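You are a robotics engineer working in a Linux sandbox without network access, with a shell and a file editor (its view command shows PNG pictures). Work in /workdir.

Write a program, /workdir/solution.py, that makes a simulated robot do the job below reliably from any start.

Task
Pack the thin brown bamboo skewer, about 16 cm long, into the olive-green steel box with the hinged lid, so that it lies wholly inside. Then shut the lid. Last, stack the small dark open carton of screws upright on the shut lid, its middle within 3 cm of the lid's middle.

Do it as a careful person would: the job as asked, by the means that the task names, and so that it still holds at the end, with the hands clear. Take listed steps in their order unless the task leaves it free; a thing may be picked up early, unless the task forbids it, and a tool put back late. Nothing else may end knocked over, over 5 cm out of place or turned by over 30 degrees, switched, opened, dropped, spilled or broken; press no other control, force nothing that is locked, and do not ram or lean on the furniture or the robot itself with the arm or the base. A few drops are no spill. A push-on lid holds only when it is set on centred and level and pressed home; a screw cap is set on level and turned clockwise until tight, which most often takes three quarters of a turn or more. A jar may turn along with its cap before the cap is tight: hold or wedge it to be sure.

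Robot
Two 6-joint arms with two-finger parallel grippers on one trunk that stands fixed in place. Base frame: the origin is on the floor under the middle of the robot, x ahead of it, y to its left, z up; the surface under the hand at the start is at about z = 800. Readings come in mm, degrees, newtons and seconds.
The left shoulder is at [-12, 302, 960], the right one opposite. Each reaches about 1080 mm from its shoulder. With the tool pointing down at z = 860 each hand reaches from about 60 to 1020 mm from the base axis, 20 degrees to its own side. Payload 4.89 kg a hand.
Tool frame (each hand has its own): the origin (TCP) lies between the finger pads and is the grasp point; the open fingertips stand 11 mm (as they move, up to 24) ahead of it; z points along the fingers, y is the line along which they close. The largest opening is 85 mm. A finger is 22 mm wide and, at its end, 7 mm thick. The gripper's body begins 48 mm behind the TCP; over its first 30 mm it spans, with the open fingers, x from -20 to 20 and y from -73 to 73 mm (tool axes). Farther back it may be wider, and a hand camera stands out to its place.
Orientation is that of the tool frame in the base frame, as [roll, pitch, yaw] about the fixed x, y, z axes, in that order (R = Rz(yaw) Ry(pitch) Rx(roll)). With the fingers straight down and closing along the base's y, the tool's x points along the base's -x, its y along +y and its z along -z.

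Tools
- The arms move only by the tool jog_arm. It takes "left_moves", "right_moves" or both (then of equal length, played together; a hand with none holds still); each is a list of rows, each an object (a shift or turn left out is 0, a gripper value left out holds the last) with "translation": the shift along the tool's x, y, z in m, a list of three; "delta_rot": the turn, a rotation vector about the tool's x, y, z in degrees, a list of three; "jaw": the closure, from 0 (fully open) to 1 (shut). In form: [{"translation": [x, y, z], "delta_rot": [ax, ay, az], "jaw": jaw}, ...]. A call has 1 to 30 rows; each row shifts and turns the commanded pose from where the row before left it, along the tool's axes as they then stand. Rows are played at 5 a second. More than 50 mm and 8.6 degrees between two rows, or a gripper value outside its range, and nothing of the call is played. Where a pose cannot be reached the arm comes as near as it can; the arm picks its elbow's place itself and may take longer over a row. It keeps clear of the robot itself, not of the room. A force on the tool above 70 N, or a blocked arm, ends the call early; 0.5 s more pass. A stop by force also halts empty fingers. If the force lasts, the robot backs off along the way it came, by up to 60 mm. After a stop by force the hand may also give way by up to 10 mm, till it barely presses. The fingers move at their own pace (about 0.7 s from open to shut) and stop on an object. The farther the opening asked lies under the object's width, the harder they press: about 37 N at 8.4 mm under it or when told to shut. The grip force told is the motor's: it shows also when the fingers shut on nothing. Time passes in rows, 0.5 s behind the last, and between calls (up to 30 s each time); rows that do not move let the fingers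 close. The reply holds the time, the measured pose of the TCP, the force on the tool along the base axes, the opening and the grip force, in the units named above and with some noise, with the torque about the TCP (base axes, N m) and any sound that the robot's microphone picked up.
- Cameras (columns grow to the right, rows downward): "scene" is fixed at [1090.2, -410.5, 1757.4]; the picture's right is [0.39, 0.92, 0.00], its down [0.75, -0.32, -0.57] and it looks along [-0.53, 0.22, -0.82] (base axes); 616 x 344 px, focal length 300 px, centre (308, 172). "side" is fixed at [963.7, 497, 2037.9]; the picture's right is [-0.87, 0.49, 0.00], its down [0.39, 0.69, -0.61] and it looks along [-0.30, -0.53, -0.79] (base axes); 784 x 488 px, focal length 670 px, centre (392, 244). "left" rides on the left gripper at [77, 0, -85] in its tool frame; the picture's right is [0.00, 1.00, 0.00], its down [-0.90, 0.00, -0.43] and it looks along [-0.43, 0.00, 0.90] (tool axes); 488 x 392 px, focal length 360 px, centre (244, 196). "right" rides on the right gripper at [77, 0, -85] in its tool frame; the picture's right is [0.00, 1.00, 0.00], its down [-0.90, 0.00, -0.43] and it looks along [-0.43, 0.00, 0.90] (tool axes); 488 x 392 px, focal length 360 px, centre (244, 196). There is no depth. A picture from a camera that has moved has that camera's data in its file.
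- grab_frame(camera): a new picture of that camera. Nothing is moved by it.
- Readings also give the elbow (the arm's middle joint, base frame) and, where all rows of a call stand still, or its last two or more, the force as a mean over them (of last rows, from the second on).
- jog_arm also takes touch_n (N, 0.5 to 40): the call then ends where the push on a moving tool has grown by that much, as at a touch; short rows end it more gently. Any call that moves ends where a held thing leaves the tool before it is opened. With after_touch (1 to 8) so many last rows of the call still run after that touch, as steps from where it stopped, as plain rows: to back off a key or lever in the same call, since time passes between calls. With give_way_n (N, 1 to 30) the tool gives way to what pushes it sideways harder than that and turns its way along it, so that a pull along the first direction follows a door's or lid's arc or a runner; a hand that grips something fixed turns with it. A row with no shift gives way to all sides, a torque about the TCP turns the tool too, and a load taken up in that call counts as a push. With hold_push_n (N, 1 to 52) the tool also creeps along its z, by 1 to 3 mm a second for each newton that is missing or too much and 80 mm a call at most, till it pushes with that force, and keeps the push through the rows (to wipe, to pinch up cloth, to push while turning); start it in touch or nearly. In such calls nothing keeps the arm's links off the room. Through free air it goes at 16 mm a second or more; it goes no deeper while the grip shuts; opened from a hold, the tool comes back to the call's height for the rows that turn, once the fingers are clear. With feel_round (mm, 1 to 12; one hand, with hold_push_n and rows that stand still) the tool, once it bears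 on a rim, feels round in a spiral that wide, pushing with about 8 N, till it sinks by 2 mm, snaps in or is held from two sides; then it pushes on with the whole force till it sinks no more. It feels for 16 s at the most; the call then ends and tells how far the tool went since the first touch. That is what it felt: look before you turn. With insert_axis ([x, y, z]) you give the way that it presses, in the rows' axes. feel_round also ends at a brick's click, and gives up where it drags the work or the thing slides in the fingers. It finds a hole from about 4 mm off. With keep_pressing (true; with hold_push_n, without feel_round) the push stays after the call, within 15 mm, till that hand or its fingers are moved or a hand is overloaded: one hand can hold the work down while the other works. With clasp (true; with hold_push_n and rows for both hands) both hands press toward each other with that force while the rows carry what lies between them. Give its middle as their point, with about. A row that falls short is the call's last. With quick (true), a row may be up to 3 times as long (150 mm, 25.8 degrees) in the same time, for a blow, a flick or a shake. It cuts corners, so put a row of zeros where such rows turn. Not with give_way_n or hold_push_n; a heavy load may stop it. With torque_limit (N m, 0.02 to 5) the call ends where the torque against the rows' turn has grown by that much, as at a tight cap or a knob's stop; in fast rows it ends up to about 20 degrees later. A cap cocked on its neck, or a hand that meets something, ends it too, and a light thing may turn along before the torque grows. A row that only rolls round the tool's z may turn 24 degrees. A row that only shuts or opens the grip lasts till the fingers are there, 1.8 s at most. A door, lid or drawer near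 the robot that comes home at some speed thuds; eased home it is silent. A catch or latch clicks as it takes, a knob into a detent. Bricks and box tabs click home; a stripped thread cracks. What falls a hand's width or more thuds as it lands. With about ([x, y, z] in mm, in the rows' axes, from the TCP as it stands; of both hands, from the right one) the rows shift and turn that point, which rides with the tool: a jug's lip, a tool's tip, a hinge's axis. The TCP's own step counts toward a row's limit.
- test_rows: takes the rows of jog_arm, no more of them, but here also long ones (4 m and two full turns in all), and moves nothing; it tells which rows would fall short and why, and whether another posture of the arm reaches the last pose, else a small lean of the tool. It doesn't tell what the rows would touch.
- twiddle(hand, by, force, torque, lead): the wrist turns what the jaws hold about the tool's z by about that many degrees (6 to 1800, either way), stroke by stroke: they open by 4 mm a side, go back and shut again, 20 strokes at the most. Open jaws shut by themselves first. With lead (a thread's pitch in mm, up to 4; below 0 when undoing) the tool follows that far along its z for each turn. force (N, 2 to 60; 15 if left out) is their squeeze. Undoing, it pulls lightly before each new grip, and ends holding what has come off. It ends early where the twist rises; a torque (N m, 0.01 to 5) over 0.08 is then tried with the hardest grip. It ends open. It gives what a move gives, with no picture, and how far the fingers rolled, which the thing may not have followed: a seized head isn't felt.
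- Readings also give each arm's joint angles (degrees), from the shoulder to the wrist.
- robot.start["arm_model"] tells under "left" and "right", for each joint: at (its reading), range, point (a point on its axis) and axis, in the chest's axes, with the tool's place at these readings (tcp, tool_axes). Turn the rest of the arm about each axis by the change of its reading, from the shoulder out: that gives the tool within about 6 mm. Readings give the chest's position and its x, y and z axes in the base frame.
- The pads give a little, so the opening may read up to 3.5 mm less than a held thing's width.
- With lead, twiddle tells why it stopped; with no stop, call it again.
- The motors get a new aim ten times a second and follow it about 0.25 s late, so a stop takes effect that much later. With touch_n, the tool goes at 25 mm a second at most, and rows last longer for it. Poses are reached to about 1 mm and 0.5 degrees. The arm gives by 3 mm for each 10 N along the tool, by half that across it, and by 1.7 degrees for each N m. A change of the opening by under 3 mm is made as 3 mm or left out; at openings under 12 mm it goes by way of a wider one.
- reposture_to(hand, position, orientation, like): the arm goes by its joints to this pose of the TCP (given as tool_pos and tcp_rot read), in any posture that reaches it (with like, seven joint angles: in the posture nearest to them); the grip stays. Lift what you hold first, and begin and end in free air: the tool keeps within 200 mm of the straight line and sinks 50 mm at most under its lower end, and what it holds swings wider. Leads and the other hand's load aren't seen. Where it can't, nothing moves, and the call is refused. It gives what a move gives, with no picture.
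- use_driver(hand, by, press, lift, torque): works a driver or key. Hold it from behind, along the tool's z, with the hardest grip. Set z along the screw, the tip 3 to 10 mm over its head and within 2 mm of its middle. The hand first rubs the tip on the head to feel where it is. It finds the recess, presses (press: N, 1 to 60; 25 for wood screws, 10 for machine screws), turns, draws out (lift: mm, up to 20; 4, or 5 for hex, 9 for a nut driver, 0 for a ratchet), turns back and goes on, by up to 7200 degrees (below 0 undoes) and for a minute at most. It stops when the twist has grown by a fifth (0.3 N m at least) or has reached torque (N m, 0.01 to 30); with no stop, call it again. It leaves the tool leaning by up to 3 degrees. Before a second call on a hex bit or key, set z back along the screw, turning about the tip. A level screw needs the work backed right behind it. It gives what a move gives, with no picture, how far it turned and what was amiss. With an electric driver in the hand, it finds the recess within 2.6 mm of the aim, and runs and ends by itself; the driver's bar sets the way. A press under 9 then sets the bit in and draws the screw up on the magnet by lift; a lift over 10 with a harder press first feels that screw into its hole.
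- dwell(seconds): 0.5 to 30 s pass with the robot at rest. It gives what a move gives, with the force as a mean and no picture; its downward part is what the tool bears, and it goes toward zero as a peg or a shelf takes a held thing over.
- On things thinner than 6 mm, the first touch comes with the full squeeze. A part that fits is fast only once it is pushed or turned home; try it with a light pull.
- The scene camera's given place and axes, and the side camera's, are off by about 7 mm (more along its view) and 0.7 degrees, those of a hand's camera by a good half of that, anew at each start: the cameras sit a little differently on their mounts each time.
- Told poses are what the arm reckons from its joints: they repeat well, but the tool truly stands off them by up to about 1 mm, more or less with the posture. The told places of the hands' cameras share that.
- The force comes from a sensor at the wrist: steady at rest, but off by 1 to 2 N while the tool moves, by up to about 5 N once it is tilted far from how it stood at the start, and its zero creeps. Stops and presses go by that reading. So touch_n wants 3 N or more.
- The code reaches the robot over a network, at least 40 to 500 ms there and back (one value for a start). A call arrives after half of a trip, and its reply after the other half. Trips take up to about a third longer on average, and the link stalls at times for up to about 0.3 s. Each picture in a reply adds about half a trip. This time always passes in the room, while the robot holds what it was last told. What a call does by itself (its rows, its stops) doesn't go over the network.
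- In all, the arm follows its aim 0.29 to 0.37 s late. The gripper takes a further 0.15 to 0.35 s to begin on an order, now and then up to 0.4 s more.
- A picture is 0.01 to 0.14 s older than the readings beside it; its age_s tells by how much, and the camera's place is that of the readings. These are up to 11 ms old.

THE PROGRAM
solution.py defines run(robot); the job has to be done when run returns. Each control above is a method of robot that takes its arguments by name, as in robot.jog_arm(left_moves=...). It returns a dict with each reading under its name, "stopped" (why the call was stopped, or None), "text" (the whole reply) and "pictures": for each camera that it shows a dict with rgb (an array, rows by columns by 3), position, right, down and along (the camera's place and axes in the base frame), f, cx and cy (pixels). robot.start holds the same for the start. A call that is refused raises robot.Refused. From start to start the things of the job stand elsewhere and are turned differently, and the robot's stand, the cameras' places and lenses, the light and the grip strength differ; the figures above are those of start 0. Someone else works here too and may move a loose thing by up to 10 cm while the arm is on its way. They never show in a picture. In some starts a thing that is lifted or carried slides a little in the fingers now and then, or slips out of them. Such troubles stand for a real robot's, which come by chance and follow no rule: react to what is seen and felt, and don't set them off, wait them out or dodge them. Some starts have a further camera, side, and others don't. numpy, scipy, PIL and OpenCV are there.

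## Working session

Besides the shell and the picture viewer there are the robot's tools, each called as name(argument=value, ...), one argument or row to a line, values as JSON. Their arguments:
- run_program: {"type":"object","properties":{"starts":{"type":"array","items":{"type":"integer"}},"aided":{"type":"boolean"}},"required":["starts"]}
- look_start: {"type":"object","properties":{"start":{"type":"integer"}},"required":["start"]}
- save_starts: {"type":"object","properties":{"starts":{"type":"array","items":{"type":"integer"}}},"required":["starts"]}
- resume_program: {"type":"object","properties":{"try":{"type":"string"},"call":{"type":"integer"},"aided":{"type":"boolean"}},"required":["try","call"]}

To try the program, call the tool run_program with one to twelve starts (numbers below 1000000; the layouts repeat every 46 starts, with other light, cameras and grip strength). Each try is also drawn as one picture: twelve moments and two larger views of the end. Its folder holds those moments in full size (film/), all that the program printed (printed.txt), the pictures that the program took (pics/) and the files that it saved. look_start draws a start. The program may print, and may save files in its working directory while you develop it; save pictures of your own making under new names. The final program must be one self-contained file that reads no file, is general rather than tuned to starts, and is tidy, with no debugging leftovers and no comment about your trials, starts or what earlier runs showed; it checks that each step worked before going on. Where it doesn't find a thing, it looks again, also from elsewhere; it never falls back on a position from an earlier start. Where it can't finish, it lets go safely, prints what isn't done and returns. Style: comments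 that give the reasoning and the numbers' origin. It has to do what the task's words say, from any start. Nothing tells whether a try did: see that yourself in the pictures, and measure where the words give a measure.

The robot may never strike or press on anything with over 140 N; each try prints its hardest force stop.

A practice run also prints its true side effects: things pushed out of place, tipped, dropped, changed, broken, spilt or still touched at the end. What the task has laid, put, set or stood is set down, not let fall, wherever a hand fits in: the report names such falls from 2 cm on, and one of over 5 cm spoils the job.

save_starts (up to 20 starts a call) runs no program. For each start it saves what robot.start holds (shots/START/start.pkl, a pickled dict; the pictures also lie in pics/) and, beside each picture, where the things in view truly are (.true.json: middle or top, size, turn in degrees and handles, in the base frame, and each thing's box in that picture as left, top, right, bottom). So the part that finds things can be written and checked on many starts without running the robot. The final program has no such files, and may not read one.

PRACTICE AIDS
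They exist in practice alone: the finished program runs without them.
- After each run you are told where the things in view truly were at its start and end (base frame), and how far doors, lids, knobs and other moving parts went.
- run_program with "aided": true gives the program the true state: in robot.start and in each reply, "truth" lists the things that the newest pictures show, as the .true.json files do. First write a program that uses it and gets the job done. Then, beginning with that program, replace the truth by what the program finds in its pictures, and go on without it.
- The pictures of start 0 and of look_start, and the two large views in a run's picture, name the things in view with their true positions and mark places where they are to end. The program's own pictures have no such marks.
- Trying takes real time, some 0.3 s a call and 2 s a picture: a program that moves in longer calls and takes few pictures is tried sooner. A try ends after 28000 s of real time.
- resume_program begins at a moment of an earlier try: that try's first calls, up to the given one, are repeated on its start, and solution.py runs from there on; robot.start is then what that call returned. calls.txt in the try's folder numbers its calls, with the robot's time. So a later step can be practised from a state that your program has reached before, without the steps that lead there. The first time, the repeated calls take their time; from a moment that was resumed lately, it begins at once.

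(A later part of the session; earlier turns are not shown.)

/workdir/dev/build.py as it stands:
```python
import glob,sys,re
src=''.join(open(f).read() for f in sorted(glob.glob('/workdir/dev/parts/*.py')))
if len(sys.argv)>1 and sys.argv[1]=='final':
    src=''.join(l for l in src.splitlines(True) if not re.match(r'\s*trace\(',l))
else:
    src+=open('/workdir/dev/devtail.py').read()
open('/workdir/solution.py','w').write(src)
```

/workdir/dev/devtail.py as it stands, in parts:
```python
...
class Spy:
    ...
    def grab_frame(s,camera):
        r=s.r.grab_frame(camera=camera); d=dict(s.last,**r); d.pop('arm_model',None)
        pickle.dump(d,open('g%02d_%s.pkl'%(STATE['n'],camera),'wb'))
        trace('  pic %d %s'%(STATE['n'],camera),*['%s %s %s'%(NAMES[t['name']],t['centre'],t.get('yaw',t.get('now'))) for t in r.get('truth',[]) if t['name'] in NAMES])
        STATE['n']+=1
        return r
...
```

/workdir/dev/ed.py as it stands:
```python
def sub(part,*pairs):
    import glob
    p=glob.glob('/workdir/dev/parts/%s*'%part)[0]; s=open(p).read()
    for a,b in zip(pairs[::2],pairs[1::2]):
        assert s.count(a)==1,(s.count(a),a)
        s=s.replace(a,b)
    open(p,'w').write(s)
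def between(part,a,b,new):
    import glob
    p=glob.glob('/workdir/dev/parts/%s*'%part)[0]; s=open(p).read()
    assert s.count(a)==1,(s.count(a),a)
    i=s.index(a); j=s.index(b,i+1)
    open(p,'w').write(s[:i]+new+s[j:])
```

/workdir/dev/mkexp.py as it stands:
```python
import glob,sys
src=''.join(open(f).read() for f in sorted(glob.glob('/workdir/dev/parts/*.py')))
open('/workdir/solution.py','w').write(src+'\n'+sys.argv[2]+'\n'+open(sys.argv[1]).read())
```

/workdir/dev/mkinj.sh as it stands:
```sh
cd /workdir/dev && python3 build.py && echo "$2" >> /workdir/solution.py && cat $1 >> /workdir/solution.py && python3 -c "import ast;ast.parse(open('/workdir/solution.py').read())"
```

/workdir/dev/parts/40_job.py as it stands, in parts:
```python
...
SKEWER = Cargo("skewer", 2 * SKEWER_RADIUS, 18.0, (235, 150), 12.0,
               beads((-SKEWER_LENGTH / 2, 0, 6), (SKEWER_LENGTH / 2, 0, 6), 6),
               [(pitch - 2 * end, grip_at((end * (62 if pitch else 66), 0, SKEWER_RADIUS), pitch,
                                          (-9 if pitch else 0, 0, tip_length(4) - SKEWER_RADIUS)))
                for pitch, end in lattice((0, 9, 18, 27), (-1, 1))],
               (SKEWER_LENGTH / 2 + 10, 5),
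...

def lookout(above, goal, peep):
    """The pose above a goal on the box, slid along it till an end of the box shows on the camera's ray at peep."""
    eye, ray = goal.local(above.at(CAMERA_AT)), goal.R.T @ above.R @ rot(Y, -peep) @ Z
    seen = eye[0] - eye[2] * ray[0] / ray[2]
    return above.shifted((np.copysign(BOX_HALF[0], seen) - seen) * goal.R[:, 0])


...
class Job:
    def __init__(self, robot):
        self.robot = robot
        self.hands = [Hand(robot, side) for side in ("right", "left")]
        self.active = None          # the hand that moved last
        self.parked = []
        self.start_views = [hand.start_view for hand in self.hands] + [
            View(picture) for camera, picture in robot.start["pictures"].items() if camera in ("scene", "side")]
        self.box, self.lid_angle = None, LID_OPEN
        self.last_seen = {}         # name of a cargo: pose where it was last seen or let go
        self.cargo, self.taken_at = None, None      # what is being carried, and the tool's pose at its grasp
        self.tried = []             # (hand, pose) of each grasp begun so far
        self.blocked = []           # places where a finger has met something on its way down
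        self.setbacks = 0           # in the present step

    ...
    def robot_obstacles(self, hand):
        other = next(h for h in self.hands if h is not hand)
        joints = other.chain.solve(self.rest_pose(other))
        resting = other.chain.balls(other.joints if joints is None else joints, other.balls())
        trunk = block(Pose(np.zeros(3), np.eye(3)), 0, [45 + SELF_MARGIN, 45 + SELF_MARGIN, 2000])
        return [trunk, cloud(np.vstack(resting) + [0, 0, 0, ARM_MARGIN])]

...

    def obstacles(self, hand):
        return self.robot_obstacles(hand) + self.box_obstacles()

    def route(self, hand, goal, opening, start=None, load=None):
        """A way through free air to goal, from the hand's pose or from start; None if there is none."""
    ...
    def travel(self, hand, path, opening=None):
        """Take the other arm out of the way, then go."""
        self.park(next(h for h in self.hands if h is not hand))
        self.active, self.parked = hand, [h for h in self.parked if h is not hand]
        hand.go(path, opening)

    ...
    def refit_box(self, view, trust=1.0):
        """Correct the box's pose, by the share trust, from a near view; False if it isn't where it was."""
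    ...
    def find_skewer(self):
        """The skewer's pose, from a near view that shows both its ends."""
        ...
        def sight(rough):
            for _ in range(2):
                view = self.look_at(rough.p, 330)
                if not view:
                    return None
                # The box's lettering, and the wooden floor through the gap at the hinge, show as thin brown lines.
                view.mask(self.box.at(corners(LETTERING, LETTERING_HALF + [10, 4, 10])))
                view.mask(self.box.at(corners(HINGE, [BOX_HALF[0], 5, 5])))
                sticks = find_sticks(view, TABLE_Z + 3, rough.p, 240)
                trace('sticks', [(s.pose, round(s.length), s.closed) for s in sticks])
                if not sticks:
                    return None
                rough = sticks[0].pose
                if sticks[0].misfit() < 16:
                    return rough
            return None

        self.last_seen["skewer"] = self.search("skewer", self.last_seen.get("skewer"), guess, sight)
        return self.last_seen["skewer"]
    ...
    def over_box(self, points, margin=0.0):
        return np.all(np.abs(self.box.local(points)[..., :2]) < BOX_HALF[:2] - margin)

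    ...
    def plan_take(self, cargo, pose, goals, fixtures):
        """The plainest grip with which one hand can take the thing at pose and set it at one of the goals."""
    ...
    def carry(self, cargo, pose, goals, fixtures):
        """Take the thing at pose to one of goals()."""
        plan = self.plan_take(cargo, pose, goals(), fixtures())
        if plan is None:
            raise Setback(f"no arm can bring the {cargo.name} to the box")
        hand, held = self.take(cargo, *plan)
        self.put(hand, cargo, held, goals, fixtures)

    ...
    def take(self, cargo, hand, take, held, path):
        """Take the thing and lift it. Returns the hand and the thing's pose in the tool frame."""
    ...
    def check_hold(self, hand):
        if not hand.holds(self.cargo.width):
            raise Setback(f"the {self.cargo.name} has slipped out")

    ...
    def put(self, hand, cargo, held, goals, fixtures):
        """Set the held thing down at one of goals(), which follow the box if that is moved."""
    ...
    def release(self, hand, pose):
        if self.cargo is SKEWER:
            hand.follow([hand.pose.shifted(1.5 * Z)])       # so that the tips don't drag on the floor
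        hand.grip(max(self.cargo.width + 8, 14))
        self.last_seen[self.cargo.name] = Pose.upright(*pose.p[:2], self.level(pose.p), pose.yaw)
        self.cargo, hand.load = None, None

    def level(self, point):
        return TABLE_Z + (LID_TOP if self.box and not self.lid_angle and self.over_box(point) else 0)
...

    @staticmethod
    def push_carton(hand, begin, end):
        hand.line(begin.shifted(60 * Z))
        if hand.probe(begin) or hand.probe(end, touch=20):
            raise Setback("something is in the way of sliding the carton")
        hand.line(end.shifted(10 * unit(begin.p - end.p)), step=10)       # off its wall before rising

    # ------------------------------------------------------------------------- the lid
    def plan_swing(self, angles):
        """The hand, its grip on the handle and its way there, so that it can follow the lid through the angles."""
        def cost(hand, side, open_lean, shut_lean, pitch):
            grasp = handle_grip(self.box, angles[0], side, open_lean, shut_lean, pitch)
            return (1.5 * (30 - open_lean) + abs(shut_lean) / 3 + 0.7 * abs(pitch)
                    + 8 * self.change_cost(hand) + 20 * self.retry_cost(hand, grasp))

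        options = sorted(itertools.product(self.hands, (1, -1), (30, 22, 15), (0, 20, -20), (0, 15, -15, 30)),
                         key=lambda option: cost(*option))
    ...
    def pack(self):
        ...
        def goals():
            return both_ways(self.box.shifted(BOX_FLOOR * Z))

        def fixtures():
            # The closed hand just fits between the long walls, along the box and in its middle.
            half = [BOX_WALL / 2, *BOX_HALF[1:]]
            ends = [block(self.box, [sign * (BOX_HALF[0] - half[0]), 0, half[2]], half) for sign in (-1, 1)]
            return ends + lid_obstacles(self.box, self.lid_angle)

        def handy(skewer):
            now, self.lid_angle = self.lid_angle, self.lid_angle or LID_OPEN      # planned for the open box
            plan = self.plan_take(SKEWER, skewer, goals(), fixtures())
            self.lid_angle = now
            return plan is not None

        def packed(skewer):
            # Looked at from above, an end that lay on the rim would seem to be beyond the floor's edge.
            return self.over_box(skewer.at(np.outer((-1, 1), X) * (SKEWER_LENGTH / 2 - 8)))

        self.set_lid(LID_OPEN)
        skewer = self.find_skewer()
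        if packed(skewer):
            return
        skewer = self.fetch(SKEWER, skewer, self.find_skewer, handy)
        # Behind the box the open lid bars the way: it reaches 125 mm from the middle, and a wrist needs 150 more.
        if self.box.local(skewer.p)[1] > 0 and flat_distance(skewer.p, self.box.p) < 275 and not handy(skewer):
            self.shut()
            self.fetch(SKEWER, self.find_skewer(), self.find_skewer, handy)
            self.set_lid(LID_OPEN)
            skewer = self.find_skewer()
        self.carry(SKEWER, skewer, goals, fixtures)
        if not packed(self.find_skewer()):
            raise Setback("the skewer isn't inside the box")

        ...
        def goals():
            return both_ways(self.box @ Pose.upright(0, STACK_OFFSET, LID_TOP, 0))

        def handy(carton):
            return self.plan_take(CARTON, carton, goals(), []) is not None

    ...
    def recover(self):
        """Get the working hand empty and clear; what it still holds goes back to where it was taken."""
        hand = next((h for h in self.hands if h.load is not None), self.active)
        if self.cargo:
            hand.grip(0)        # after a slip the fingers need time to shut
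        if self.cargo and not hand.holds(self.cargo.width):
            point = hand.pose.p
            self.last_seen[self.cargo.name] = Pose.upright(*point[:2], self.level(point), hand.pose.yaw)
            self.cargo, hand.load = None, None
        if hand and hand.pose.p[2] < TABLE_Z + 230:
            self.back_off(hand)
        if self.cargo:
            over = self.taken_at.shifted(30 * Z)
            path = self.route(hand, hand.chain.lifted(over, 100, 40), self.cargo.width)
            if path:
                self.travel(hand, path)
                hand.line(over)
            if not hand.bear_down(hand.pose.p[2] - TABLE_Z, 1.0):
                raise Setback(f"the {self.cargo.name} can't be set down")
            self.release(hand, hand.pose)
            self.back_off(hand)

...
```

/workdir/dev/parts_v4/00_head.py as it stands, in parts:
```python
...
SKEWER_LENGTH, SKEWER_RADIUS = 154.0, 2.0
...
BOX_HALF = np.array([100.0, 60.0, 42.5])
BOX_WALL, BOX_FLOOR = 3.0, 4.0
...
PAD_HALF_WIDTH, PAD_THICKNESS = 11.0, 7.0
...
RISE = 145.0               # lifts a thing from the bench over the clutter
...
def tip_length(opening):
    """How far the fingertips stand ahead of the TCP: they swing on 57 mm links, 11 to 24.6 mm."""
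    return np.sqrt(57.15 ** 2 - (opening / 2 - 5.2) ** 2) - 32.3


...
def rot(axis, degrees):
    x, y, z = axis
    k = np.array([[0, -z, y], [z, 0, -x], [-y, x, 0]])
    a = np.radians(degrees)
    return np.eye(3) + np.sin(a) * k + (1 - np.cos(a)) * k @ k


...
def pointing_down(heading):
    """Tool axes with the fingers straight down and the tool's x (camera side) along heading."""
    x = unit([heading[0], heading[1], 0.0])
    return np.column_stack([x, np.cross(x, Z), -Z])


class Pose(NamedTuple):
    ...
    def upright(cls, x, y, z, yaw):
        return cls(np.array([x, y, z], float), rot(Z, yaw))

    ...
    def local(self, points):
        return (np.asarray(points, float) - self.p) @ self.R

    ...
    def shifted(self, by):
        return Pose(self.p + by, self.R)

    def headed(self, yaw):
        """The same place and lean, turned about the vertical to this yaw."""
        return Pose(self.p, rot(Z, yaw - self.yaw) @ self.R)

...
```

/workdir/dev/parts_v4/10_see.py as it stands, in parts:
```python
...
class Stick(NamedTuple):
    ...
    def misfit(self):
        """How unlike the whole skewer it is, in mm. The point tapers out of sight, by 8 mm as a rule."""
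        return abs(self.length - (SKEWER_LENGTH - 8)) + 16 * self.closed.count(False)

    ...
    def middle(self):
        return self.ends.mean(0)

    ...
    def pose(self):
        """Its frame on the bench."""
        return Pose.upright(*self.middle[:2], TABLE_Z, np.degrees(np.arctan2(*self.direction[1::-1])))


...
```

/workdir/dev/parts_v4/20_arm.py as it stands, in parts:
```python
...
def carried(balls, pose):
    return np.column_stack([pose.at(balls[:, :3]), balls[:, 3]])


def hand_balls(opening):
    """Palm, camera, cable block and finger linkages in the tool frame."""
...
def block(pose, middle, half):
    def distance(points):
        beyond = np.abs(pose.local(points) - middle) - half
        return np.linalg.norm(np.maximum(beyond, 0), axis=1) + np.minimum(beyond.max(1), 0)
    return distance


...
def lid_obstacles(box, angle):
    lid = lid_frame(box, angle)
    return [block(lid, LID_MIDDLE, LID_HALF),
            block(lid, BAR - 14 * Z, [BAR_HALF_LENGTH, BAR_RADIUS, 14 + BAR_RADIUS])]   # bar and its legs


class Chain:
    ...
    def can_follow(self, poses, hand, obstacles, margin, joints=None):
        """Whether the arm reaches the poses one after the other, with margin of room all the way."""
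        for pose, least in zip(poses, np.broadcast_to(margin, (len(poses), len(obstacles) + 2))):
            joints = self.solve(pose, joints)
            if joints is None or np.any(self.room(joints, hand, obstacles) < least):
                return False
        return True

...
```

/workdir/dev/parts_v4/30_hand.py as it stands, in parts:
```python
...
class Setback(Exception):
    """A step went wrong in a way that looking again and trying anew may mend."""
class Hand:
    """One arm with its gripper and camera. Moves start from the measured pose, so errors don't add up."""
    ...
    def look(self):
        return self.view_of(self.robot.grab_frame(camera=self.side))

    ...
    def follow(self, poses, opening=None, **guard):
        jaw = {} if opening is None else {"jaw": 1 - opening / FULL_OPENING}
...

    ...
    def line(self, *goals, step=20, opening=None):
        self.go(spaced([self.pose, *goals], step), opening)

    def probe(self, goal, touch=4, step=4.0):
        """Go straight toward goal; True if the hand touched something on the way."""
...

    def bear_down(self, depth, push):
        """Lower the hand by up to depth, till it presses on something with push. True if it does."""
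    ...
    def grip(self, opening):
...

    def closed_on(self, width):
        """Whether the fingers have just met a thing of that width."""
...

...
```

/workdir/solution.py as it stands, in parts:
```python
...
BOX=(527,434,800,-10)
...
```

resume_program(
  try="060_start30",
  call=24,
  aided=true,
)

```text
start 30: the program ran to its end; ended at 119 s after 28 calls; force stops 0; side effects: safe box is still touched; picture: runs/064_start30/film.png
truly, at the start (base frame, mm): long bamboo skewer middle [896.0, -34.0, 802.0], turned -51.0 degrees; steel battery box middle [527.0, 434.0, 842.0], turned -10.0 degrees; battery box lid middle [542.0, 516.0, 949.0], turned to 105.0 degrees (shut 0.0, open 105.0); box of wood screws middle [495.0, -47.0, 826.0], turned -90.0 degrees; beeper switch middle [679.0, 610.0, 840.0], slid to 0.0 (shut 0.0, open 10.0); arming switch middle [679.0, 520.0, 840.0], slid to 0.0 (shut 0.0, open 10.0); throttle stick middle [714.0, 603.0, 849.0], turned to -26.0 degrees (shut -26.0, open 26.0); pitch stick middle [723.0, 517.0, 851.0], turned to 0.0 degrees (shut -26.0, open 26.0); radio power switch middle [727.0, 565.0, 840.0], slid to 0.0 (shut 0.0, open 10.0)
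truly, at the end (base frame, mm): long bamboo skewer middle [525.0, 433.0, 806.0], turned -11.0 degrees; steel battery box middle [525.0, 434.0, 842.0], turned -11.0 degrees; battery box lid middle [540.0, 515.0, 949.0], turned to 105.0 degrees (shut 0.0, open 105.0); box of wood screws middle [495.0, -47.0, 826.0], turned -90.0 degrees; arming switch middle [679.0, 520.0, 840.0], slid to 0.0 (shut 0.0, open 10.0); flight battery middle [685.0, 300.0, 814.0], turned -90.0 degrees; pitch stick middle [723.0, 517.0, 851.0], turned to 0.0 degrees (shut -26.0, open 26.0); beeper switch middle [679.0, 610.0, 840.0], slid to 0.0 (shut 0.0, open 10.0); radio transmitter middle [719.0, 560.0, 818.0], turned -90.0 degrees; radio power switch middle [727.0, 565.0, 840.0], slid to 0.0 (shut 0.0, open 10.0); throttle stick middle [714.0, 603.0, 849.0], turned to -26.0 degrees (shut -26.0, open 26.0); red lead of the blue battery middle [696.0, 224.0, 804.0]; black lead of the blue battery middle [706.0, 225.0, 803.0]; blue battery plug middle [685.0, 171.0, 804.0], turned 0.0 degrees; circuit board middle [665.0, 730.0, 804.0], turned -90.0 degrees; flight camera middle [868.0, 307.0, 842.0], turned to 17.0 degrees (shut 0.0, open 50.0)
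truly, parts that move: battery box lid turns from 0 (shut) to 105 (open) degrees: 105 at the start, 105 to 105 on the way, 105 at the end; beeper switch slides from 0 (shut) to 10 (open) mm: 0 at the start, 0 to 0 on the way, 0 at the end; arming switch slides from 0 (shut) to 10 (open) mm: 0 at the start, 0 to 0 on the way, 0 at the end; throttle stick turns from -26 (shut) to 26 (open) degrees: -26 at the start, -26 to -26 on the way, -26 at the end; pitch stick turns from -26 (shut) to 26 (open) degrees: 0 at the start, 0 to 0 on the way, 0 at the end; radio power switch slides from 0 (shut) to 10 (open) mm: 0 at the start, 0 to 0 on the way, 0 at the end; front left motor turns from 0 (shut) to 360 (open) degrees: -0 at the start, -0 to -0 on the way, -0 at the end; flight camera turns from 0 (shut) to 50 (open) degrees: 17 at the start, 17 to 17 on the way, 17 at the end
{'name': 'long bamboo skewer', 'centre': [527.0, 434.0, 806.0], 'size': [154.0, 4.0, 4.0], 'yaw': -11.0, 'tilt': 0, 'foot_top_z': [804.0, 808.0]}
{'name': 'steel battery box', 'centre': [527.0, 434.0, 842.0], 'size': [200.0, 120.0, 85.0], 'yaw': -10.0, 'tilt': 0, 'foot_top_z': [800.0, 885.0]}
{'name': 'battery box lid', 'centre': [542.0, 516.0, 949.0], 'handles': [[549.0, 553.0, 977.0]], 'moves': 'turns', 'axis': [-0.98, 0.18, 0.0], 'pivot': [538.0, 496.0, 886.0], 'now': 105.0, 'shut_open': [0.0, 105.0]}
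{'name': 'box of wood screws', 'centre': [495.0, -47.0, 826.0], 'size': [112.0, 72.0, 52.0], 'yaw': -90.0, 'tilt': 0, 'foot_top_z': [800.0, 852.0]}
hand [-65.7   0.8  30.8] 13.3 [[-1.    0.01  0.  ]
 [ 0.01  1.   -0.  ]
 [-0.   -0.   -1.  ]]
opening 13.9 force [-0.1  0.1  0.2]  y 4.7 (True)  y -1.5 (True)
opening 24.1 force [0.1 0.  0. ]  y 2.6 (True)  y -0.5 (True)
opening 29.9 force [-0.8  0.   0.2]  y 1.0 (True)  y -2.3 (True)
opening 31.3 force [0.  0.4 0.1]  y 0.8 (True)  y -1.4 (True)
opening 31.6 force [-0.5  0.4 -1. ]  y 0.6 (True)  y -1.6 (True)
{'name': 'long bamboo skewer', 'centre': [525.0, 433.0, 806.0], 'size': [154.0, 4.0, 4.0], 'yaw': -11.0, 'tilt': 4, 'foot_top_z': [804.0, 808.0]}
{'name': 'steel battery box', 'centre': [525.0, 434.0, 842.0], 'size': [200.0, 120.0, 85.0], 'yaw': -11.0, 'tilt': 0, 'foot_top_z': [800.0, 885.0]}
{'name': 'battery box lid', 'centre': [540.0, 515.0, 949.0], 'handles': [[547.0, 553.0, 977.0]], 'moves': 'turns', 'axis': [-0.98, 0.18, 0.0], 'pivot': [537.0, 495.0, 886.0], 'now': 105.0, 'shut_open': [0.0, 105.0]}
{'name': 'box of wood screws', 'centre': [495.0, -47.0, 826.0], 'size': [112.0, 72.0, 52.0], 'yaw': -90.0, 'tilt': 0, 'foot_top_z': [800.0, 852.0]}
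```

```bash
cd /workdir/dev; cat > exp7.py <<'EOF'

def trace(*a): pass
Hand.view_of=lambda s,r:None
def run(robot):
    hand=Hand(robot,"left")
    def tb():
        t=[t for t in robot.grab_frame(camera='scene').get('truth',[]) if t['name']=='steel battery box'][0]
        return t['centre'][:2],t['yaw']
    box=Pose.upright(*BOX)
    R0=hand.pose.R
    def at(y,z,roll,opening):
        R=rot(box.R[:,0],roll)@R0
        return Pose(box.at([-40,y,z])-R[:,2]*tip_length(opening),R)
    def tip(): return box.local(hand.pose.at(tip_length(hand.opening)*Z))
    hand.line(hand.pose.shifted(8*Z),at(1,14,0,14),step=5)
    for opening in (14,20):
        hand.grip(opening)
        for z in (20,12,5.5):
            home=at(1,z,0,opening); hand.line(home,step=3)
            out='opening %.1f z %.1f force %s'%(hand.opening,z,hand.force.round(1))
            for sign in (1,-1):
                t=hand.probe(home.shifted(sign*25*box.R[:,1]),touch=3,step=0.8)
                out+='  y %.1f (%s %.1f)'%(tip()[1],t,hand.force@box.R[:,1])
                hand.line(home,step=5)
            print(out)
        t=hand.bear_down(10,2.0); print(' floor',tip().round(1),hand.force.round(1),tb())
        hand.line(at(1,14,0,14),step=4)
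    hand.line(at(1,40,0,14),step=5); hand.grip(0)
    for roll in (0,8,16,24,30):
        mid=1+110*np.tan(np.radians(roll))
        hand.line(at(1+80*np.tan(np.radians(roll))*0.8,40,roll,0),step=5)
        out='roll %d'%roll
        for z in (30,20,11):
            home=at(min(1+(110-z)*np.tan(np.radians(roll)),46),z,roll,0)
            t=hand.probe(home,touch=3,step=2); out+='\n  z %d home %s %s %s'%(z,tip().round(1),t,hand.force.round(1))
            home=hand.pose
            for sign in (1,-1):
                t=hand.probe(home.shifted(sign*25*box.R[:,1]),touch=3,step=1)
                out+='  y %.1f (%s)'%(tip()[1],t)
                hand.line(home,step=5)
        print(out,tb())
        hand.line(at(1+80*np.tan(np.radians(roll))*0.8,40,roll,0),step=5)
    hand.line(at(1,100,0,0),step=8)
EOF
python3 mkexp.py exp7.py "BOX=(527,434,800,-10.4)"
```

```text
(no output)
```

resume_program(
  try="060_start30",
  call=24,
  aided=true,
)

```text
start 30: the program ran to its end; ended at 351 s after 140 calls; force stops 0; side effects: none; picture: runs/065_start30/film.png
truly, at the start (base frame, mm): long bamboo skewer middle [896.0, -34.0, 802.0], turned -51.0 degrees; steel battery box middle [527.0, 434.0, 842.0], turned -10.0 degrees; battery box lid middle [542.0, 516.0, 949.0], turned to 105.0 degrees (shut 0.0, open 105.0); box of wood screws middle [495.0, -47.0, 826.0], turned -90.0 degrees; beeper switch middle [679.0, 610.0, 840.0], slid to 0.0 (shut 0.0, open 10.0); arming switch middle [679.0, 520.0, 840.0], slid to 0.0 (shut 0.0, open 10.0); throttle stick middle [714.0, 603.0, 849.0], turned to -26.0 degrees (shut -26.0, open 26.0); pitch stick middle [723.0, 517.0, 851.0], turned to 0.0 degrees (shut -26.0, open 26.0); radio power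 switch middle [727.0, 565.0, 840.0], slid to 0.0 (shut 0.0, open 10.0)
truly, at the end (base frame, mm): long bamboo skewer middle [517.0, 432.0, 806.0], turned -12.0 degrees; steel battery box middle [517.0, 432.0, 842.0], turned -12.0 degrees; battery box lid middle [534.0, 514.0, 949.0], turned to 105.0 degrees (shut 0.0, open 105.0); box of wood screws middle [495.0, -47.0, 826.0], turned -90.0 degrees; flight battery middle [685.0, 300.0, 814.0], turned -90.0 degrees; radio transmitter middle [719.0, 560.0, 818.0], turned -90.0 degrees; red lead of the blue battery middle [696.0, 224.0, 804.0]; black lead of the blue battery middle [706.0, 225.0, 803.0]; blue battery plug middle [685.0, 171.0, 804.0], turned 0.0 degrees; circuit board middle [665.0, 730.0, 804.0], turned -90.0 degrees; stubby screwdriver middle [560.0, 820.0, 816.0], turned -110.0 degrees; flight camera middle [868.0, 307.0, 842.0], turned to 17.0 degrees (shut 0.0, open 50.0); insulating tape middle [800.0, 700.0, 809.0], turned -90.0 degrees; marker pen middle [430.0, 860.0, 809.0], turned -80.0 degrees; front left propeller middle [859.0, 207.0, 835.0], turned -90.0 degrees
truly, parts that move: battery box lid turns from 0 (shut) to 105 (open) degrees: 105 at the start, 105 to 105 on the way, 105 at the end; beeper switch slides from 0 (shut) to 10 (open) mm: 0 at the start, 0 to 0 on the way, 0 at the end; arming switch slides from 0 (shut) to 10 (open) mm: 0 at the start, 0 to 0 on the way, 0 at the end; throttle stick turns from -26 (shut) to 26 (open) degrees: -26 at the start, -26 to -26 on the way, -26 at the end; pitch stick turns from -26 (shut) to 26 (open) degrees: 0 at the start, 0 to 0 on the way, 0 at the end; radio power switch slides from 0 (shut) to 10 (open) mm: 0 at the start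, 0 to 0 on the way, 0 at the end; flight camera turns from 0 (shut) to 50 (open) degrees: 17 at the start, 17 to 17 on the way, 17 at the end; front left motor turns from 0 (shut) to 360 (open) degrees: -0 at the start, -0 to -0 on the way, -0 at the end
opening 13.9 z 20.0 force [-0.3  0.3 -0.2]  y 8.4 (True -0.4)  y -7.7 (True 0.2)
opening 13.9 z 12.0 force [-0.2 -0.3  0.1]  y 7.2 (True 0.0)  y -1.8 (True 0.1)
opening 13.9 z 5.5 force [1.1 2.5 4.4]  y 2.9 (True 1.2)  y 0.2 (True -3.2)
 floor [-40.5   1.8   6. ] [-1.8 -0.7  8.6] ([525.0, 434.0], -11.0)
opening 20.1 z 20.0 force [-0.1  0.2 -0.5]  y 6.9 (True 0.3)  y -5.8 (True 0.1)
opening 20.1 z 12.0 force [-0.1  0.1  0.1]  y 4.0 (True -0.3)  y -1.2 (True 0.1)
opening 20.1 z 5.5 force [-1.3 -0.5  8.1]  y 1.2 (True -1.3)  y 0.7 (True -1.6)
 floor [-39.5   1.3   7.6] [-1.8 -1.7  7.9] ([524.0, 434.0], -11.0)
roll 0
  z 30 home [-40.2   1.1  29.8] False [ 0.  -0.2  0.2]  y 11.7 (True)  y -20.2 (True)
  z 20 home [-39.2   1.   18.8] False [0.2 0.4 0. ]  y 7.5 (True)  y -15.1 (True)
  z 11 home [-39.8   1.7  10.9] False [-0.3  0.   0.2]  y 4.2 (True)  y -5.7 (True) ([522.0, 433.0], -11.0)
roll 8
  z 30 home [-39.1  12.9  30.1] False [-0.1 -0.1  0.2]  y 24.1 (True)  y -7.7 (True)
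  z 20 home [-40.1  13.   19.8] False [-0.5  0.2  0.1]  y 20.9 (True)  y 3.0 (True)
  z 11 home [-39.3  15.   10.9] False [-0.3 -0.1  0.3]  y 20.4 (True)  y 11.8 (True) ([521.0, 434.0], -12.0)
roll 16
  z 30 home [-40.3  23.8  29.8] False [-0.3  0.1  0. ]  y 38.8 (True)  y 10.6 (True)
  z 20 home [-40.1  26.5  19.4] False [-0.2  0.   0.5]  y 37.2 (True)  y 24.0 (True)
  z 11 home [-40.   29.5  10.9] False [-0.6 -0.2  0.3]  y 32.4 (True)  y 24.9 (True) ([520.0, 432.0], -11.0)
roll 24
  z 30 home [-39.4  36.7  29.4] False [-0.6  0.1  0.4]  y 47.1 (True)  y 30.4 (True)
  z 20 home [-39.9  41.2  20.2] False [-0.4  0.1  0.5]  y 43.4 (True)  y 32.1 (True)
  z 11 home [-39.6  42.8  17. ] True [-0.6  0.1  0.2]  y 43.3 (True)  y 32.0 (True) ([518.0, 431.0], -11.0)
roll 30
  z 30 home [-39.7  46.   29.6] False [-0.7  0.1  0.5]  y 49.0 (True)  y 39.6 (True)
  z 20 home [-39.9  46.   20.4] False [-0.7  0.1  0.4]  y 50.5 (True)  y 40.6 (True)
  z 11 home [-40.6  46.2  11.7] False [-0.6  0.2  1. ]  y 50.9 (True)  y 40.3 (True) ([517.0, 434.0], -12.0)
```

```bash
cd /workdir/dev; cat > e28.py <<'EOF'
from ed import *
sub('40',
'''def lookout(above, goal, peep):''',
'''def floor_grip(box, x, y, side):
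    """Tool pose that closes across the box, with the fingertips on its floor at x, y.

    The fingers' linkage fills the box from rim to rim, so only a roll, as measured here, brings them off the middle.
    """
    roll = np.interp(y, (-45, -29, 29, 45), (-30, -16, 16, 30))
    axes = box.R @ rot(X, roll) @ pointing_down(side * X)
    return Pose(box.at([x, y, BOX_FLOOR + PAD_THICKNESS * abs(axes[2, 1])]) - tip_length(0) * axes[:, 2], axes)


def lookout(above, goal, peep):''',
'''        self.tried = []             # (hand''',
'''        self.fallen = set()         # names of the things that slipped out and haven't been set down since
        self.tried = []             # (hand''',
'''    def obstacles(self, hand):
''','''    def inner_obstacles(self):
        """For a hand that reaches into the box. It just fits between the long walls, so they are left out."""
        half = [BOX_WALL / 2, *BOX_HALF[1:]]
        ends = [block(self.box, [sign * (BOX_HALF[0] - half[0]), 0, half[2]], half) for sign in (-1, 1)]
        return ends + lid_obstacles(self.box, self.lid_angle)

    def obstacles(self, hand):
''',
'''                if sticks[0].misfit() < 16:
                    return rough
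''','''                if sticks[0].misfit() < 16:
                    if self.over_box(rough.p):
                        self.refit_box(view)
                    return rough
''',
'''        self.cargo, hand.load = None, None

    def level(''','''        self.fallen.discard(self.cargo.name)
        self.cargo, hand.load = None, None

    def level(''',
'''            self.last_seen[self.cargo.name] = Pose.upright(*point[:2], self.level(point), hand.pose.yaw)
''','''            self.last_seen[self.cargo.name] = Pose.upright(*point[:2], self.level(point), hand.pose.yaw)
            self.fallen.add(self.cargo.name)
''',
'''    # ------------------------------------------------------------------------- the lid
''','''    # ------------------------------------------------------------------------- inside the box
    def lay_anew(self, skewer):
        """Take up the skewer where it fell into the box, and lay it down properly if a hand can."""
        for _ in range(6):
            local = self.box.inverse @ skewer
            places = sorted(local.at(np.outer(range(-60, 61, 10), X))[:, :2], key=lambda place: abs(place[1]))
            stray = PAD_HALF_WIDTH * abs(np.tan(np.radians(local.yaw)))       # sideways, over half a pad
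            trace('anew', local)
            # The fingers can only close on the box's middle line, and with 7 mm to spare on each side.
            if any(self.lift_and_lay(x, local.p[0]) for x, y in places if abs(y) + stray < 5):
                return
            if not any(self.rake(x, y + np.sign(y) * stray) for x, y in places[::-1]):
                return
            skewer = self.find_skewer()

    def reach_in(self, spots, opening):
        """Lower a hand to 10 mm over the first of the spots on the floor.

        Returns the hand and its poses at all the spots; None if neither hand can go to them.
        """
        for rise, hand, side in itertools.product(SKEWER.put_rises, sorted(self.hands, key=self.change_cost), (1, -1)):
            poses = [floor_grip(self.box, *spot, side) for spot in spots]
            obstacles = self.robot_obstacles(hand) + self.inner_obstacles()
            path = (hand.chain.can_follow(poses, hand_balls(opening), obstacles, 3)
                    and self.route(hand, lookout(poses[0].shifted(rise * Z), self.box, SKEWER.peep), opening))
            if path:
                self.travel(hand, path, opening)
                if not self.refit_box(hand.look()):
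                    raise Setback("the box is no longer where it was seen")
                poses = [floor_grip(self.box, *spot, side) for spot in spots]
                hand.line(poses[0].shifted(rise * Z), poses[0].shifted(45 * Z), step=16)
                if hand.probe(poses[0].shifted(10 * Z), touch=12):
                    raise Setback("the hand doesn't go into the box")
                return hand, poses
        return None

    def rake(self, x, y):
        """Push the skewer from x, y to the middle line with the side of the shut fingers. False if no hand can."""
        contact = PAD_THICKNESS + SKEWER_RADIUS         # from the hand's axis to the skewer's
        ys = np.sign(y) * np.linspace(contact, abs(y) + contact + 5, 8)
        reached = abs(ys[-1]) < 47 and self.reach_in([(x, 0)] + [(x, each) for each in ys], 0)
        if not reached:
            return False
        hand, (middle, *stroke) = reached
        trace('rake', hand.side, x, y)
        hand.follow([pose.shifted(10 * Z) for pose in stroke], touch_n=20)      # over the skewer
        trace('out', self.box.local(hand.pose.p), self.box.local(stroke[-1].p), hand.force)
        hand.bear_down(16, 4.0)
        trace('down', self.box.local(hand.pose.p), hand.force)
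        rise = hand.pose.p[2] - stroke[-1].p[2] + 1.5       # the arm gives by that much under this push
        hand.follow([pose.shifted(rise * Z) for pose in stroke[::-1]], touch_n=20)
        trace('raked', self.box.local(hand.pose.p), hand.force)
        hand.line(stroke[0].shifted(10 * Z), middle.shifted(25 * Z), middle.shifted(RISE * Z), step=10)
        return True

    def lift_and_lay(self, x, off_middle):
        """Take the skewer at x on the middle line, and lay it in the box's middle. False if no hand can."""
        reached = self.reach_in([(x, 0), (x - off_middle, 0)], SKEWER.opening)
        if not reached:
            return False
        hand, (take, put) = reached
        # The open linkage comes to rest on the rims, 3 mm short of the floor. Pressed with 10 N the arm
        # gives by as much, and so the tips sink to the floor as they close.
        hand.bear_down(18, 10.0)
        trace('pinch', hand.side, x, self.box.local(hand.pose.p), hand.force)
        hand.grip(0)
        trace('width', hand.opening, self.box.local(hand.pose.p), hand.force)
        if not hand.closed_on(SKEWER.width):
            raise Setback("the fingers missed the skewer")
        self.cargo, self.taken_at, hand.load = SKEWER, hand.pose, carried(SKEWER.balls, hand.pose.inverse @ self.box)
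        hand.line(take.shifted(20 * Z), put.shifted(20 * Z), step=5)
        self.check_hold(hand)
        hand.bear_down(25, 1.0)
        self.release(hand, self.box)
        hand.line(put.shifted(RISE * Z), step=12)
        return True

    # ------------------------------------------------------------------------- the lid
''')
between('40','''        def fixtures():
            # The closed hand''','''        def handy(skewer):''','')
sub('40','self.plan_take(SKEWER, skewer, goals(), fixtures())\n            self.lid_angle = now','self.plan_take(SKEWER, skewer, goals(), self.inner_obstacles())\n            self.lid_angle = now',
'self.carry(SKEWER, skewer, goals, fixtures)','self.carry(SKEWER, skewer, goals, self.inner_obstacles)',
'''        if packed(skewer):
            return
''','''        if packed(skewer):
            if SKEWER.name in self.fallen:
                self.lay_anew(skewer)
            return
''')
EOF
python3 e28.py
cat > inj3.py <<'EOF'

# ---- fault injection: the skewer leaves the fingers over the box, again and again
_rel=Job.release; COUNT=[0]; RNG=[]
def tb(s):
    T={NAMES[t['name']]:t for t in s.robot.r.grab_frame(camera=s.active.side).get('truth',[]) if t['name'] in NAMES}
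    if 'sk' in T and 'box' in T:
        b=Pose.upright(*T['box']['centre'][:2],800,T['box']['yaw'])
        return 'TRUE sk %s yaw %.0f  box err %s %.1f'%(b.local(T['sk']['centre']).round(0),(T['sk']['yaw']-b.yaw+90)%180-90,b.local(s.box.p)[:2].round(1),(s.box.yaw-b.yaw+90)%180-90)
    return 'TRUE ?'
def release(s,hand,pose):
    if s.cargo is SKEWER and s.over_box(pose.p) and COUNT[0]<N:
        COUNT[0]+=1
        if not RNG: RNG.append(np.random.default_rng([SEED,int(abs(s.robot.start['left_tool_pos'][0])*10)]))
        rng=RNG[0]; h=rng.uniform(90,235)
        up=hand.pose.shifted(h*Z); hand.line(up,step=10)
        hand.line(up.shifted(s.box.R@[rng.uniform(-12,12),rng.uniform(-YS,YS),0]).headed(up.yaw+rng.uniform(-YAW,YAW)))
        hand.follow([hand.pose.shifted(-3*k*Z) for k in (1,2,3)],opening=14)
        trace('INJECT drop',h)
        raise Setback('injected drop')
    return _rel(s,hand,pose)
Job.release=release
_fs=Job.find_skewer
def fs(s):
    p=_fs(s)
    if s.over_box(p.p): trace(tb(s))
    return p
Job.find_skewer=fs
Job.leave=_leave
if ONLY:
    Job.shut=Job.stack=lambda s:None
EOF
sh mkinj.sh inj3.py "SEED=1; N=5; YS=15; YAW=15; ONLY=True"; awk 'length>120' parts/*.py
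```

```text
(no output)
```

run_program(
  starts=[30,3],
  aided=true,
)

```text
start 30: the program ran to its end; ended at 806 s after 409 calls; force stops 1, the hardest at 70 N; side effects: skewer was dropped, not set down; long bamboo skewer was let fall 17 cm into its place; picture: runs/066_start30/film.png
truly, at the start (base frame, mm): long bamboo skewer middle [896.0, -34.0, 802.0], turned -51.0 degrees; steel battery box middle [527.0, 434.0, 842.0], turned -10.0 degrees; battery box lid middle [542.0, 516.0, 949.0], turned to 105.0 degrees (shut 0.0, open 105.0); box of wood screws middle [495.0, -47.0, 826.0], turned -90.0 degrees; beeper switch middle [679.0, 610.0, 840.0], slid to 0.0 (shut 0.0, open 10.0); arming switch middle [679.0, 520.0, 840.0], slid to 0.0 (shut 0.0, open 10.0); throttle stick middle [714.0, 603.0, 849.0], turned to -26.0 degrees (shut -26.0, open 26.0); pitch stick middle [723.0, 517.0, 851.0], turned to 0.0 degrees (shut -26.0, open 26.0); radio power switch middle [727.0, 565.0, 840.0], slid to 0.0 (shut 0.0, open 10.0)
truly, at the end (base frame, mm): long bamboo skewer middle [526.0, 437.0, 806.0], turned -9.0 degrees; steel battery box middle [528.0, 436.0, 842.0], turned -10.0 degrees; battery box lid middle [543.0, 518.0, 949.0], turned to 105.0 degrees (shut 0.0, open 105.0); box of wood screws middle [495.0, -47.0, 826.0], turned -90.0 degrees; arming switch middle [679.0, 520.0, 840.0], slid to 0.0 (shut 0.0, open 10.0); pitch stick middle [723.0, 517.0, 851.0], turned to 0.0 degrees (shut -26.0, open 26.0); flight battery middle [685.0, 300.0, 814.0], turned -90.0 degrees; radio transmitter middle [719.0, 560.0, 818.0], turned -90.0 degrees; beeper switch middle [679.0, 610.0, 840.0], slid to 0.0 (shut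 0.0, open 10.0); radio power switch middle [727.0, 565.0, 840.0], slid to 0.0 (shut 0.0, open 10.0); red lead of the blue battery middle [696.0, 224.0, 804.0]; black lead of the blue battery middle [706.0, 225.0, 803.0]; blue battery plug middle [685.0, 171.0, 804.0], turned 0.0 degrees; circuit board middle [665.0, 730.0, 804.0], turned -90.0 degrees; flight camera middle [868.0, 307.0, 842.0], turned to 17.0 degrees (shut 0.0, open 50.0); insulating tape middle [800.0, 700.0, 809.0], turned -90.0 degrees
truly, parts that move: battery box lid turns from 0 (shut) to 105 (open) degrees: 105 at the start, 104.9 to 105 on the way, 105 at the end; beeper switch slides from 0 (shut) to 10 (open) mm: 0 at the start, 0 to 0 on the way, 0 at the end; arming switch slides from 0 (shut) to 10 (open) mm: 0 at the start, 0 to 0 on the way, 0 at the end; throttle stick turns from -26 (shut) to 26 (open) degrees: -26 at the start, -26 to -26 on the way, -26 at the end; pitch stick turns from -26 (shut) to 26 (open) degrees: 0 at the start, 0 to 0 on the way, 0 at the end; radio power switch slides from 0 (shut) to 10 (open) mm: 0 at the start, 0 to 0 on the way, 0 at the end; front left motor turns from 0 (shut) to 360 (open) degrees: -0 at the start, -0 to -0 on the way, -0 at the end; flight camera turns from 0 (shut) to 50 (open) degrees: 17 at the start, 17 to 17 on the way, 17 at the end
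Setback: injected drop.
Setback: the fingers missed the skewer.
Setback: what the hand held has slipped out.
Setback: the fingers missed the skewer.
Setback: what the hand held has slipped out.
Setback: the fingers missed the skewer.
Setback: what the hand held has slipped out.
Setback: the fingers missed the skewer.
Setback: what the hand held has slipped out.
Setback: the fingers missed the skewer.
Setback: what the hand held has slipped out.
Setback: the fingers missed the skewer.
Setback: what the hand held has slipped out.
Setback: the fingers missed the skewer.
Setback: what the hand held has slipped out.
Setback: the fingers missed the skewer.
Setback: what the hand held has slipped out.
Setback: the fingers missed the skewer.
Setback: what the hand held has slipped out.
Setback: the fingers missed the skewer.
Not done, because the fingers missed the skewer: pack the skewer, shut the lid, stack the carton.
The arms are not at rest: what the hand held has slipped out.

start 3: the program ran to its end; ended at 690 s after 418 calls; force stops 0; side effects: skewer was dropped, not set down; long bamboo skewer was let fall 14 cm into its place; picture: runs/066_start3/film.png
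truly, at the start (base frame, mm): long bamboo skewer middle [946.0, -34.0, 802.0], turned -51.0 degrees; steel battery box middle [550.0, 212.0, 842.0], turned 6.0 degrees; battery box lid middle [542.0, 295.0, 949.0], turned to 105.0 degrees (shut 0.0, open 105.0); box of wood screws middle [494.0, -94.0, 826.0], turned -90.0 degrees; anticlockwise spare propeller middle [480.0, -460.0, 803.0], turned -96.0 degrees; clockwise spare propeller middle [540.0, -460.0, 803.0], turned -78.0 degrees; flight battery middle [640.0, -460.0, 814.0], turned -90.0 degrees; purple battery plug middle [640.0, -589.0, 804.0], turned 0.0 degrees; red lead of the purple battery middle [651.0, -536.0, 804.0]
truly, at the end (base frame, mm): long bamboo skewer middle [545.0, 214.0, 806.0], turned -175.0 degrees; steel battery box middle [552.0, 213.0, 842.0], turned 6.0 degrees; battery box lid middle [543.0, 295.0, 949.0], turned to 105.0 degrees (shut 0.0, open 105.0); box of wood screws middle [494.0, -94.0, 826.0], turned -90.0 degrees
truly, parts that move: battery box lid turns from 0 (shut) to 105 (open) degrees: 105 at the start, 104.7 to 105 on the way, 105 at the end; front left motor turns from 0 (shut) to 360 (open) degrees: -0 at the start, -0 to -0 on the way, -0 at the end; rear left motor turns from 0 (shut) to 360 (open) degrees: 0 at the start, 0 to 0 on the way, 0 at the end; flight camera turns from 0 (shut) to 50 (open) degrees: 17 at the start, 17 to 17 on the way, 17 at the end; pitch stick turns from -26 (shut) to 26 (open) degrees: 0 at the start, 0 to 0 on the way, 0 at the end; quadcopter battery connector turns from -10 (shut) to 60 (open) degrees: -0 at the start, -0 to -0 on the way, -0 at the end; throttle stick turns from -26 (shut) to 26 (open) degrees: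 -26 at the start, -26 to -26 on the way, -26 at the end
Setback: injected drop.
Setback: the fingers missed the skewer.
Setback: what the hand held has slipped out.
Setback: the fingers missed the skewer.
Setback: what the hand held has slipped out.
Setback: the fingers missed the skewer.
Setback: what the hand held has slipped out.
Setback: the fingers missed the skewer.
Setback: what the hand held has slipped out.
Setback: the fingers missed the skewer.
Setback: what the hand held has slipped out.
Setback: the fingers missed the skewer.
Setback: what the hand held has slipped out.
Setback: the fingers missed the skewer.
Setback: the fingers missed the skewer.
Setback: what the hand held has slipped out.
Setback: the fingers missed the skewer.
Setback: what the hand held has slipped out.
Setback: the fingers missed the skewer.
Setback: what the hand held has slipped out.
Not done, because what the hand held has slipped out: pack the skewer, shut the lid, stack the carton.
```

```bash
cd /workdir; cp dev/final_v4.py solution.py; ls runs | tail -3; grep -v "  pic " runs/066_start30/log.txt | cut -c1-210 | sed -n 1,48p; echo; grep -n '!!' runs/066_start30/log.txt | cut -c1-200 | head -8
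```

```text
065_start30
066_start3
066_start30
7.6 box (526.1 434.6 800.0|0 0 -10.6) 0.92 105.00
14.3 sticks [[(899.4 -36.4 800.0|0 0 -50.5) 147 [True True]]]
14.3 take left (857.4 14.5 824.8|180 0 129.5) (66.0 0.0 24.8|180 0 0.0)
23.6 last [[(889.8 -23.4 800.0|0 0 -50.5) 127.00 [True False]]]
37.9 width 4.10
48.4 refit (526.7 433.9 800.0|0 0 -10.9) 0.96 105.00
59.7 touch (462.3 446.8 829.6|180 0 169.3) (461.9 446.5 828.8|180 0 169.1)
68.1    !! [heard: thud] None
68.1 INJECT drop 169.82
77.0 box (527.8 433.8 800.0|0 0 -10.5) 1.00 105.00
83.2 sticks [[(526.2 423.1 800.0|0 0 -14.3) 152 [True True]]]
83.2 refit (528.0 434.1 800.0|0 0 -10.9) 1.00 105.00
83.2 TRUE sk [ -4. -11.   6.] yaw -4  box err [0.9 0.3] -0.9
83.2 anew (0.3 -11.1 0.0|0 0 -3.4)
87.7 refit (527.4 434.0 800.0|0 0 -9.7) 0.97 105.00
95.5 rake left 50.21 -14.77
98.3 out [ 50.96267288 -21.71152794  39.7       ] [ 50.20779948 -22.03500032  29.58899581] [ 0.3 -0.1  0.1]
104.8 down [ 50.53718174 -22.19002276  28.        ] [-0.8 -0.4  5.7]
107.6 raked [49.90806507 -9.00767804 29.4       ] [-0.9 -3.4  7. ]
121.6 sticks [[(525.0 434.6 800.0|0 0 -10.2) 154 [True True]]]
121.6 refit (527.4 438.3 800.0|0 0 -10.0) 1.00 105.00
121.6 TRUE sk [-3. -4.  6.] yaw 0  box err [0.2 1.3] -0.0
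121.6 anew (-1.8 -4.1 0.0|0 0 -0.1)
133.2 refit (528.3 437.8 800.0|0 0 -9.9) 1.00 105.00
174.9 pinch left -61.78 [-60.21895712   0.19738609  31.8       ] [-0.6 -3.3 10.5]
177.0 width 0.00 [-61.24352228   0.83005206  31.5       ] [-1.3 -0.1  9.8]
178.6    !! [] stopped in row 3 (left hand): the held thing left the tool; the commanded pose is now the measured one
184.3 box (528.1 437.4 800.0|0 0 -9.9) 0.99 105.00
189.2 sticks [[(525.9 439.6 800.0|0 0 -9.3) 156 [True True]]]
189.2 refit (527.1 437.1 800.0|0 0 -9.7) 0.97 105.00
189.2 TRUE sk [-3.  1.  6.] yaw 1  box err [0.1 0.1] 0.3
189.2 anew (-1.7 2.3 0.0|0 0 0.4)
195.1 refit (528.4 438.2 800.0|0 0 -10.0) 1.00 105.00
236.3 pinch left -61.66 [-60.09913285  -0.26702255  31.7       ] [-1.8 -0.3  8.2]
238.8 width 0.00 [-60.06450094  -0.46400131  31.4       ] [-1.4  0.1  9.5]
240.2    !! [] stopped in row 3 (left hand): the held thing left the tool; the commanded pose is now the measured one
252.2 box (527.1 438.2 800.0|0 0 -9.9) 0.75 105.00
260.2 sticks [[(526.7 438.5 800.0|0 0 -9.4) 154 [True True]]]
260.2 refit (527.4 437.1 800.0|0 0 -10.0) 1.00 105.00
260.2 TRUE sk [-3.  0.  6.] yaw 0  box err [0.3 0.1] 0.0
260.2 anew (-0.9 1.3 0.0|0 0 0.5)
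265.4 refit (528.7 438.0 800.0|0 0 -9.8) 1.00 105.00
307.0 pinch left -60.94 [-59.81548415   0.30905113  31.9       ] [-1.5 -0.7 11.3]
309.2 width 0.00 [-60.68900174   0.66537545  31.6       ] [-1.3 -0.1 10. ]
310.9    !! [] stopped in row 3 (left hand): the held thing left the tool; the commanded pose is now the measured one
316.0 box (528.5 437.8 800.0|0 0 -9.9) 0.96 105.00
320.4 sticks [[(526.4 439.3 800.0|0 0 -10.0) 154 [True True]]]
320.4 refit (527.4 437.5 800.0|0 0 -9.9) 1.00 105.00

12:68.1    !! [heard: thud] None
36:178.6    !! [] stopped in row 3 (left hand): the held thing left the tool; the commanded pose is now the measured one
48:240.2    !! [] stopped in row 3 (left hand): the held thing left the tool; the commanded pose is now the measured one
60:310.9    !! [] stopped in row 3 (left hand): the held thing left the tool; the commanded pose is now the measured one
72:369.7    !! [] stopped in row 3 (left hand): the held thing left the tool; the commanded pose is now the measured one
84:437.2    !! [] stopped in row 3 (left hand): the held thing left the tool; the commanded pose is now the measured one
96:514.7    !! [] stopped in row 3 (left hand): the held thing left the tool; the commanded pose is now the measured one
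108:588.8    !! [] stopped in row 3 (left hand): the held thing left the tool; the commanded pose is now the measured one
```

```bash
cd /workdir; grep -E "TRUE|anew|pinch|width|rake|out |down|!!" runs/066_start3/log.txt | cut -c1-200 | sed -n 1,36p
```

```text
34.3 width 4.00
83.9 width 4.00
107.2    !! [left hand out of reach, approached as far as the arm can: row 2 (row 2: joint 6 at its end (1 is at the shoulder); short by 4.0 mm and 5.0 degrees)] None
108.6    !! [heard: thud] None
121.3 TRUE sk [-8.  4.  6.] yaw -9  box err [-0.3 -0.5] -0.4
121.3 anew (-8.8 4.5 0.0|0 0 -8.2)
160.2 pinch left 20.90 [21.8641516   0.29475849 32.3       ] [-1.3  1.1  6.7]
162.0 width 0.00 [21.42031455 -0.05596743 31.7       ] [-1.5  0.2  7.5]
163.2    !! [] stopped in row 3 (left hand): the held thing left the tool; the commanded pose is now the measured one
180.6 TRUE sk [-8.  1.  6.] yaw -3  box err [ 0.6 -1.2] -0.6
180.6 anew (-8.9 1.9 0.0|0 0 -2.3)
222.1 pinch left 41.02 [40.81722574 -0.55536316 32.3       ] [-2.5 -0.1 10.1]
224.1 width 0.00 [40.67771522  0.15915543 31.8       ] [-1.7 -0.1  8.7]
225.3    !! [] stopped in row 3 (left hand): the held thing left the tool; the commanded pose is now the measured one
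240.6 TRUE sk [-7.  1.  6.] yaw -1  box err [ 0.9 -0.6] -0.2
240.6 anew (-9.2 1.9 0.0|0 0 -0.4)
283.6 pinch left 50.82 [51.29468946 -0.10601511 32.4       ] [-2.7  0.1  7.2]
285.4 width 0.00 [50.91431486 -0.76579929 31.6       ] [-1.7 -0.4  7.9]
286.6    !! [] stopped in row 3 (left hand): the held thing left the tool; the commanded pose is now the measured one
304.2 TRUE sk [-8. -1.  6.] yaw 1  box err [ 0.6 -0.1] -0.1
304.2 anew (-9.2 -1.1 0.0|0 0 1.4)
347.1 pinch left 40.82 [41.09443726 -0.0861474  32.2       ] [ 0.8 -1.3  9.3]
348.9 width 0.00 [40.99514829 -0.07424364 31.6       ] [-1.4 -0.5  7.9]
350.1    !! [] stopped in row 3 (left hand): the held thing left the tool; the commanded pose is now the measured one
366.1 TRUE sk [-7. -0.  6.] yaw 1  box err [0.2 0.9] -0.0
366.1 anew (-8.6 -1.4 0.0|0 0 1.4)
400.5 pinch left 51.33 [52.13780348 -0.72664501 32.2       ] [-2.   0.   7.5]
402.3 width 0.00 [51.49428757 -0.06642741 31.6       ] [-1.6  1.   9.2]
403.5    !! [] stopped in row 3 (left hand): the held thing left the tool; the commanded pose is now the measured one
411.8 TRUE sk [-7.  3.  6.] yaw -1  box err [0.  1.8] -0.2
411.8 anew (-8.6 1.3 0.0|0 0 -0.5)
447.0 pinch left 51.35 [52.45550743 -0.21026881 32.3       ] [-3.5  0.8  9.4]
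448.8 width 0.00 [51.69899999 -0.61977643 31.6       ] [-1.5 -0.6  7.5]
450.0    !! [] stopped in row 3 (left hand): the held thing left the tool; the commanded pose is now the measured one
468.1 TRUE sk [-7. -2.  6.] yaw 1  box err [0.2 0.2] -0.2
468.1 anew (-8.6 -2.6 0.0|0 0 1.6)
```

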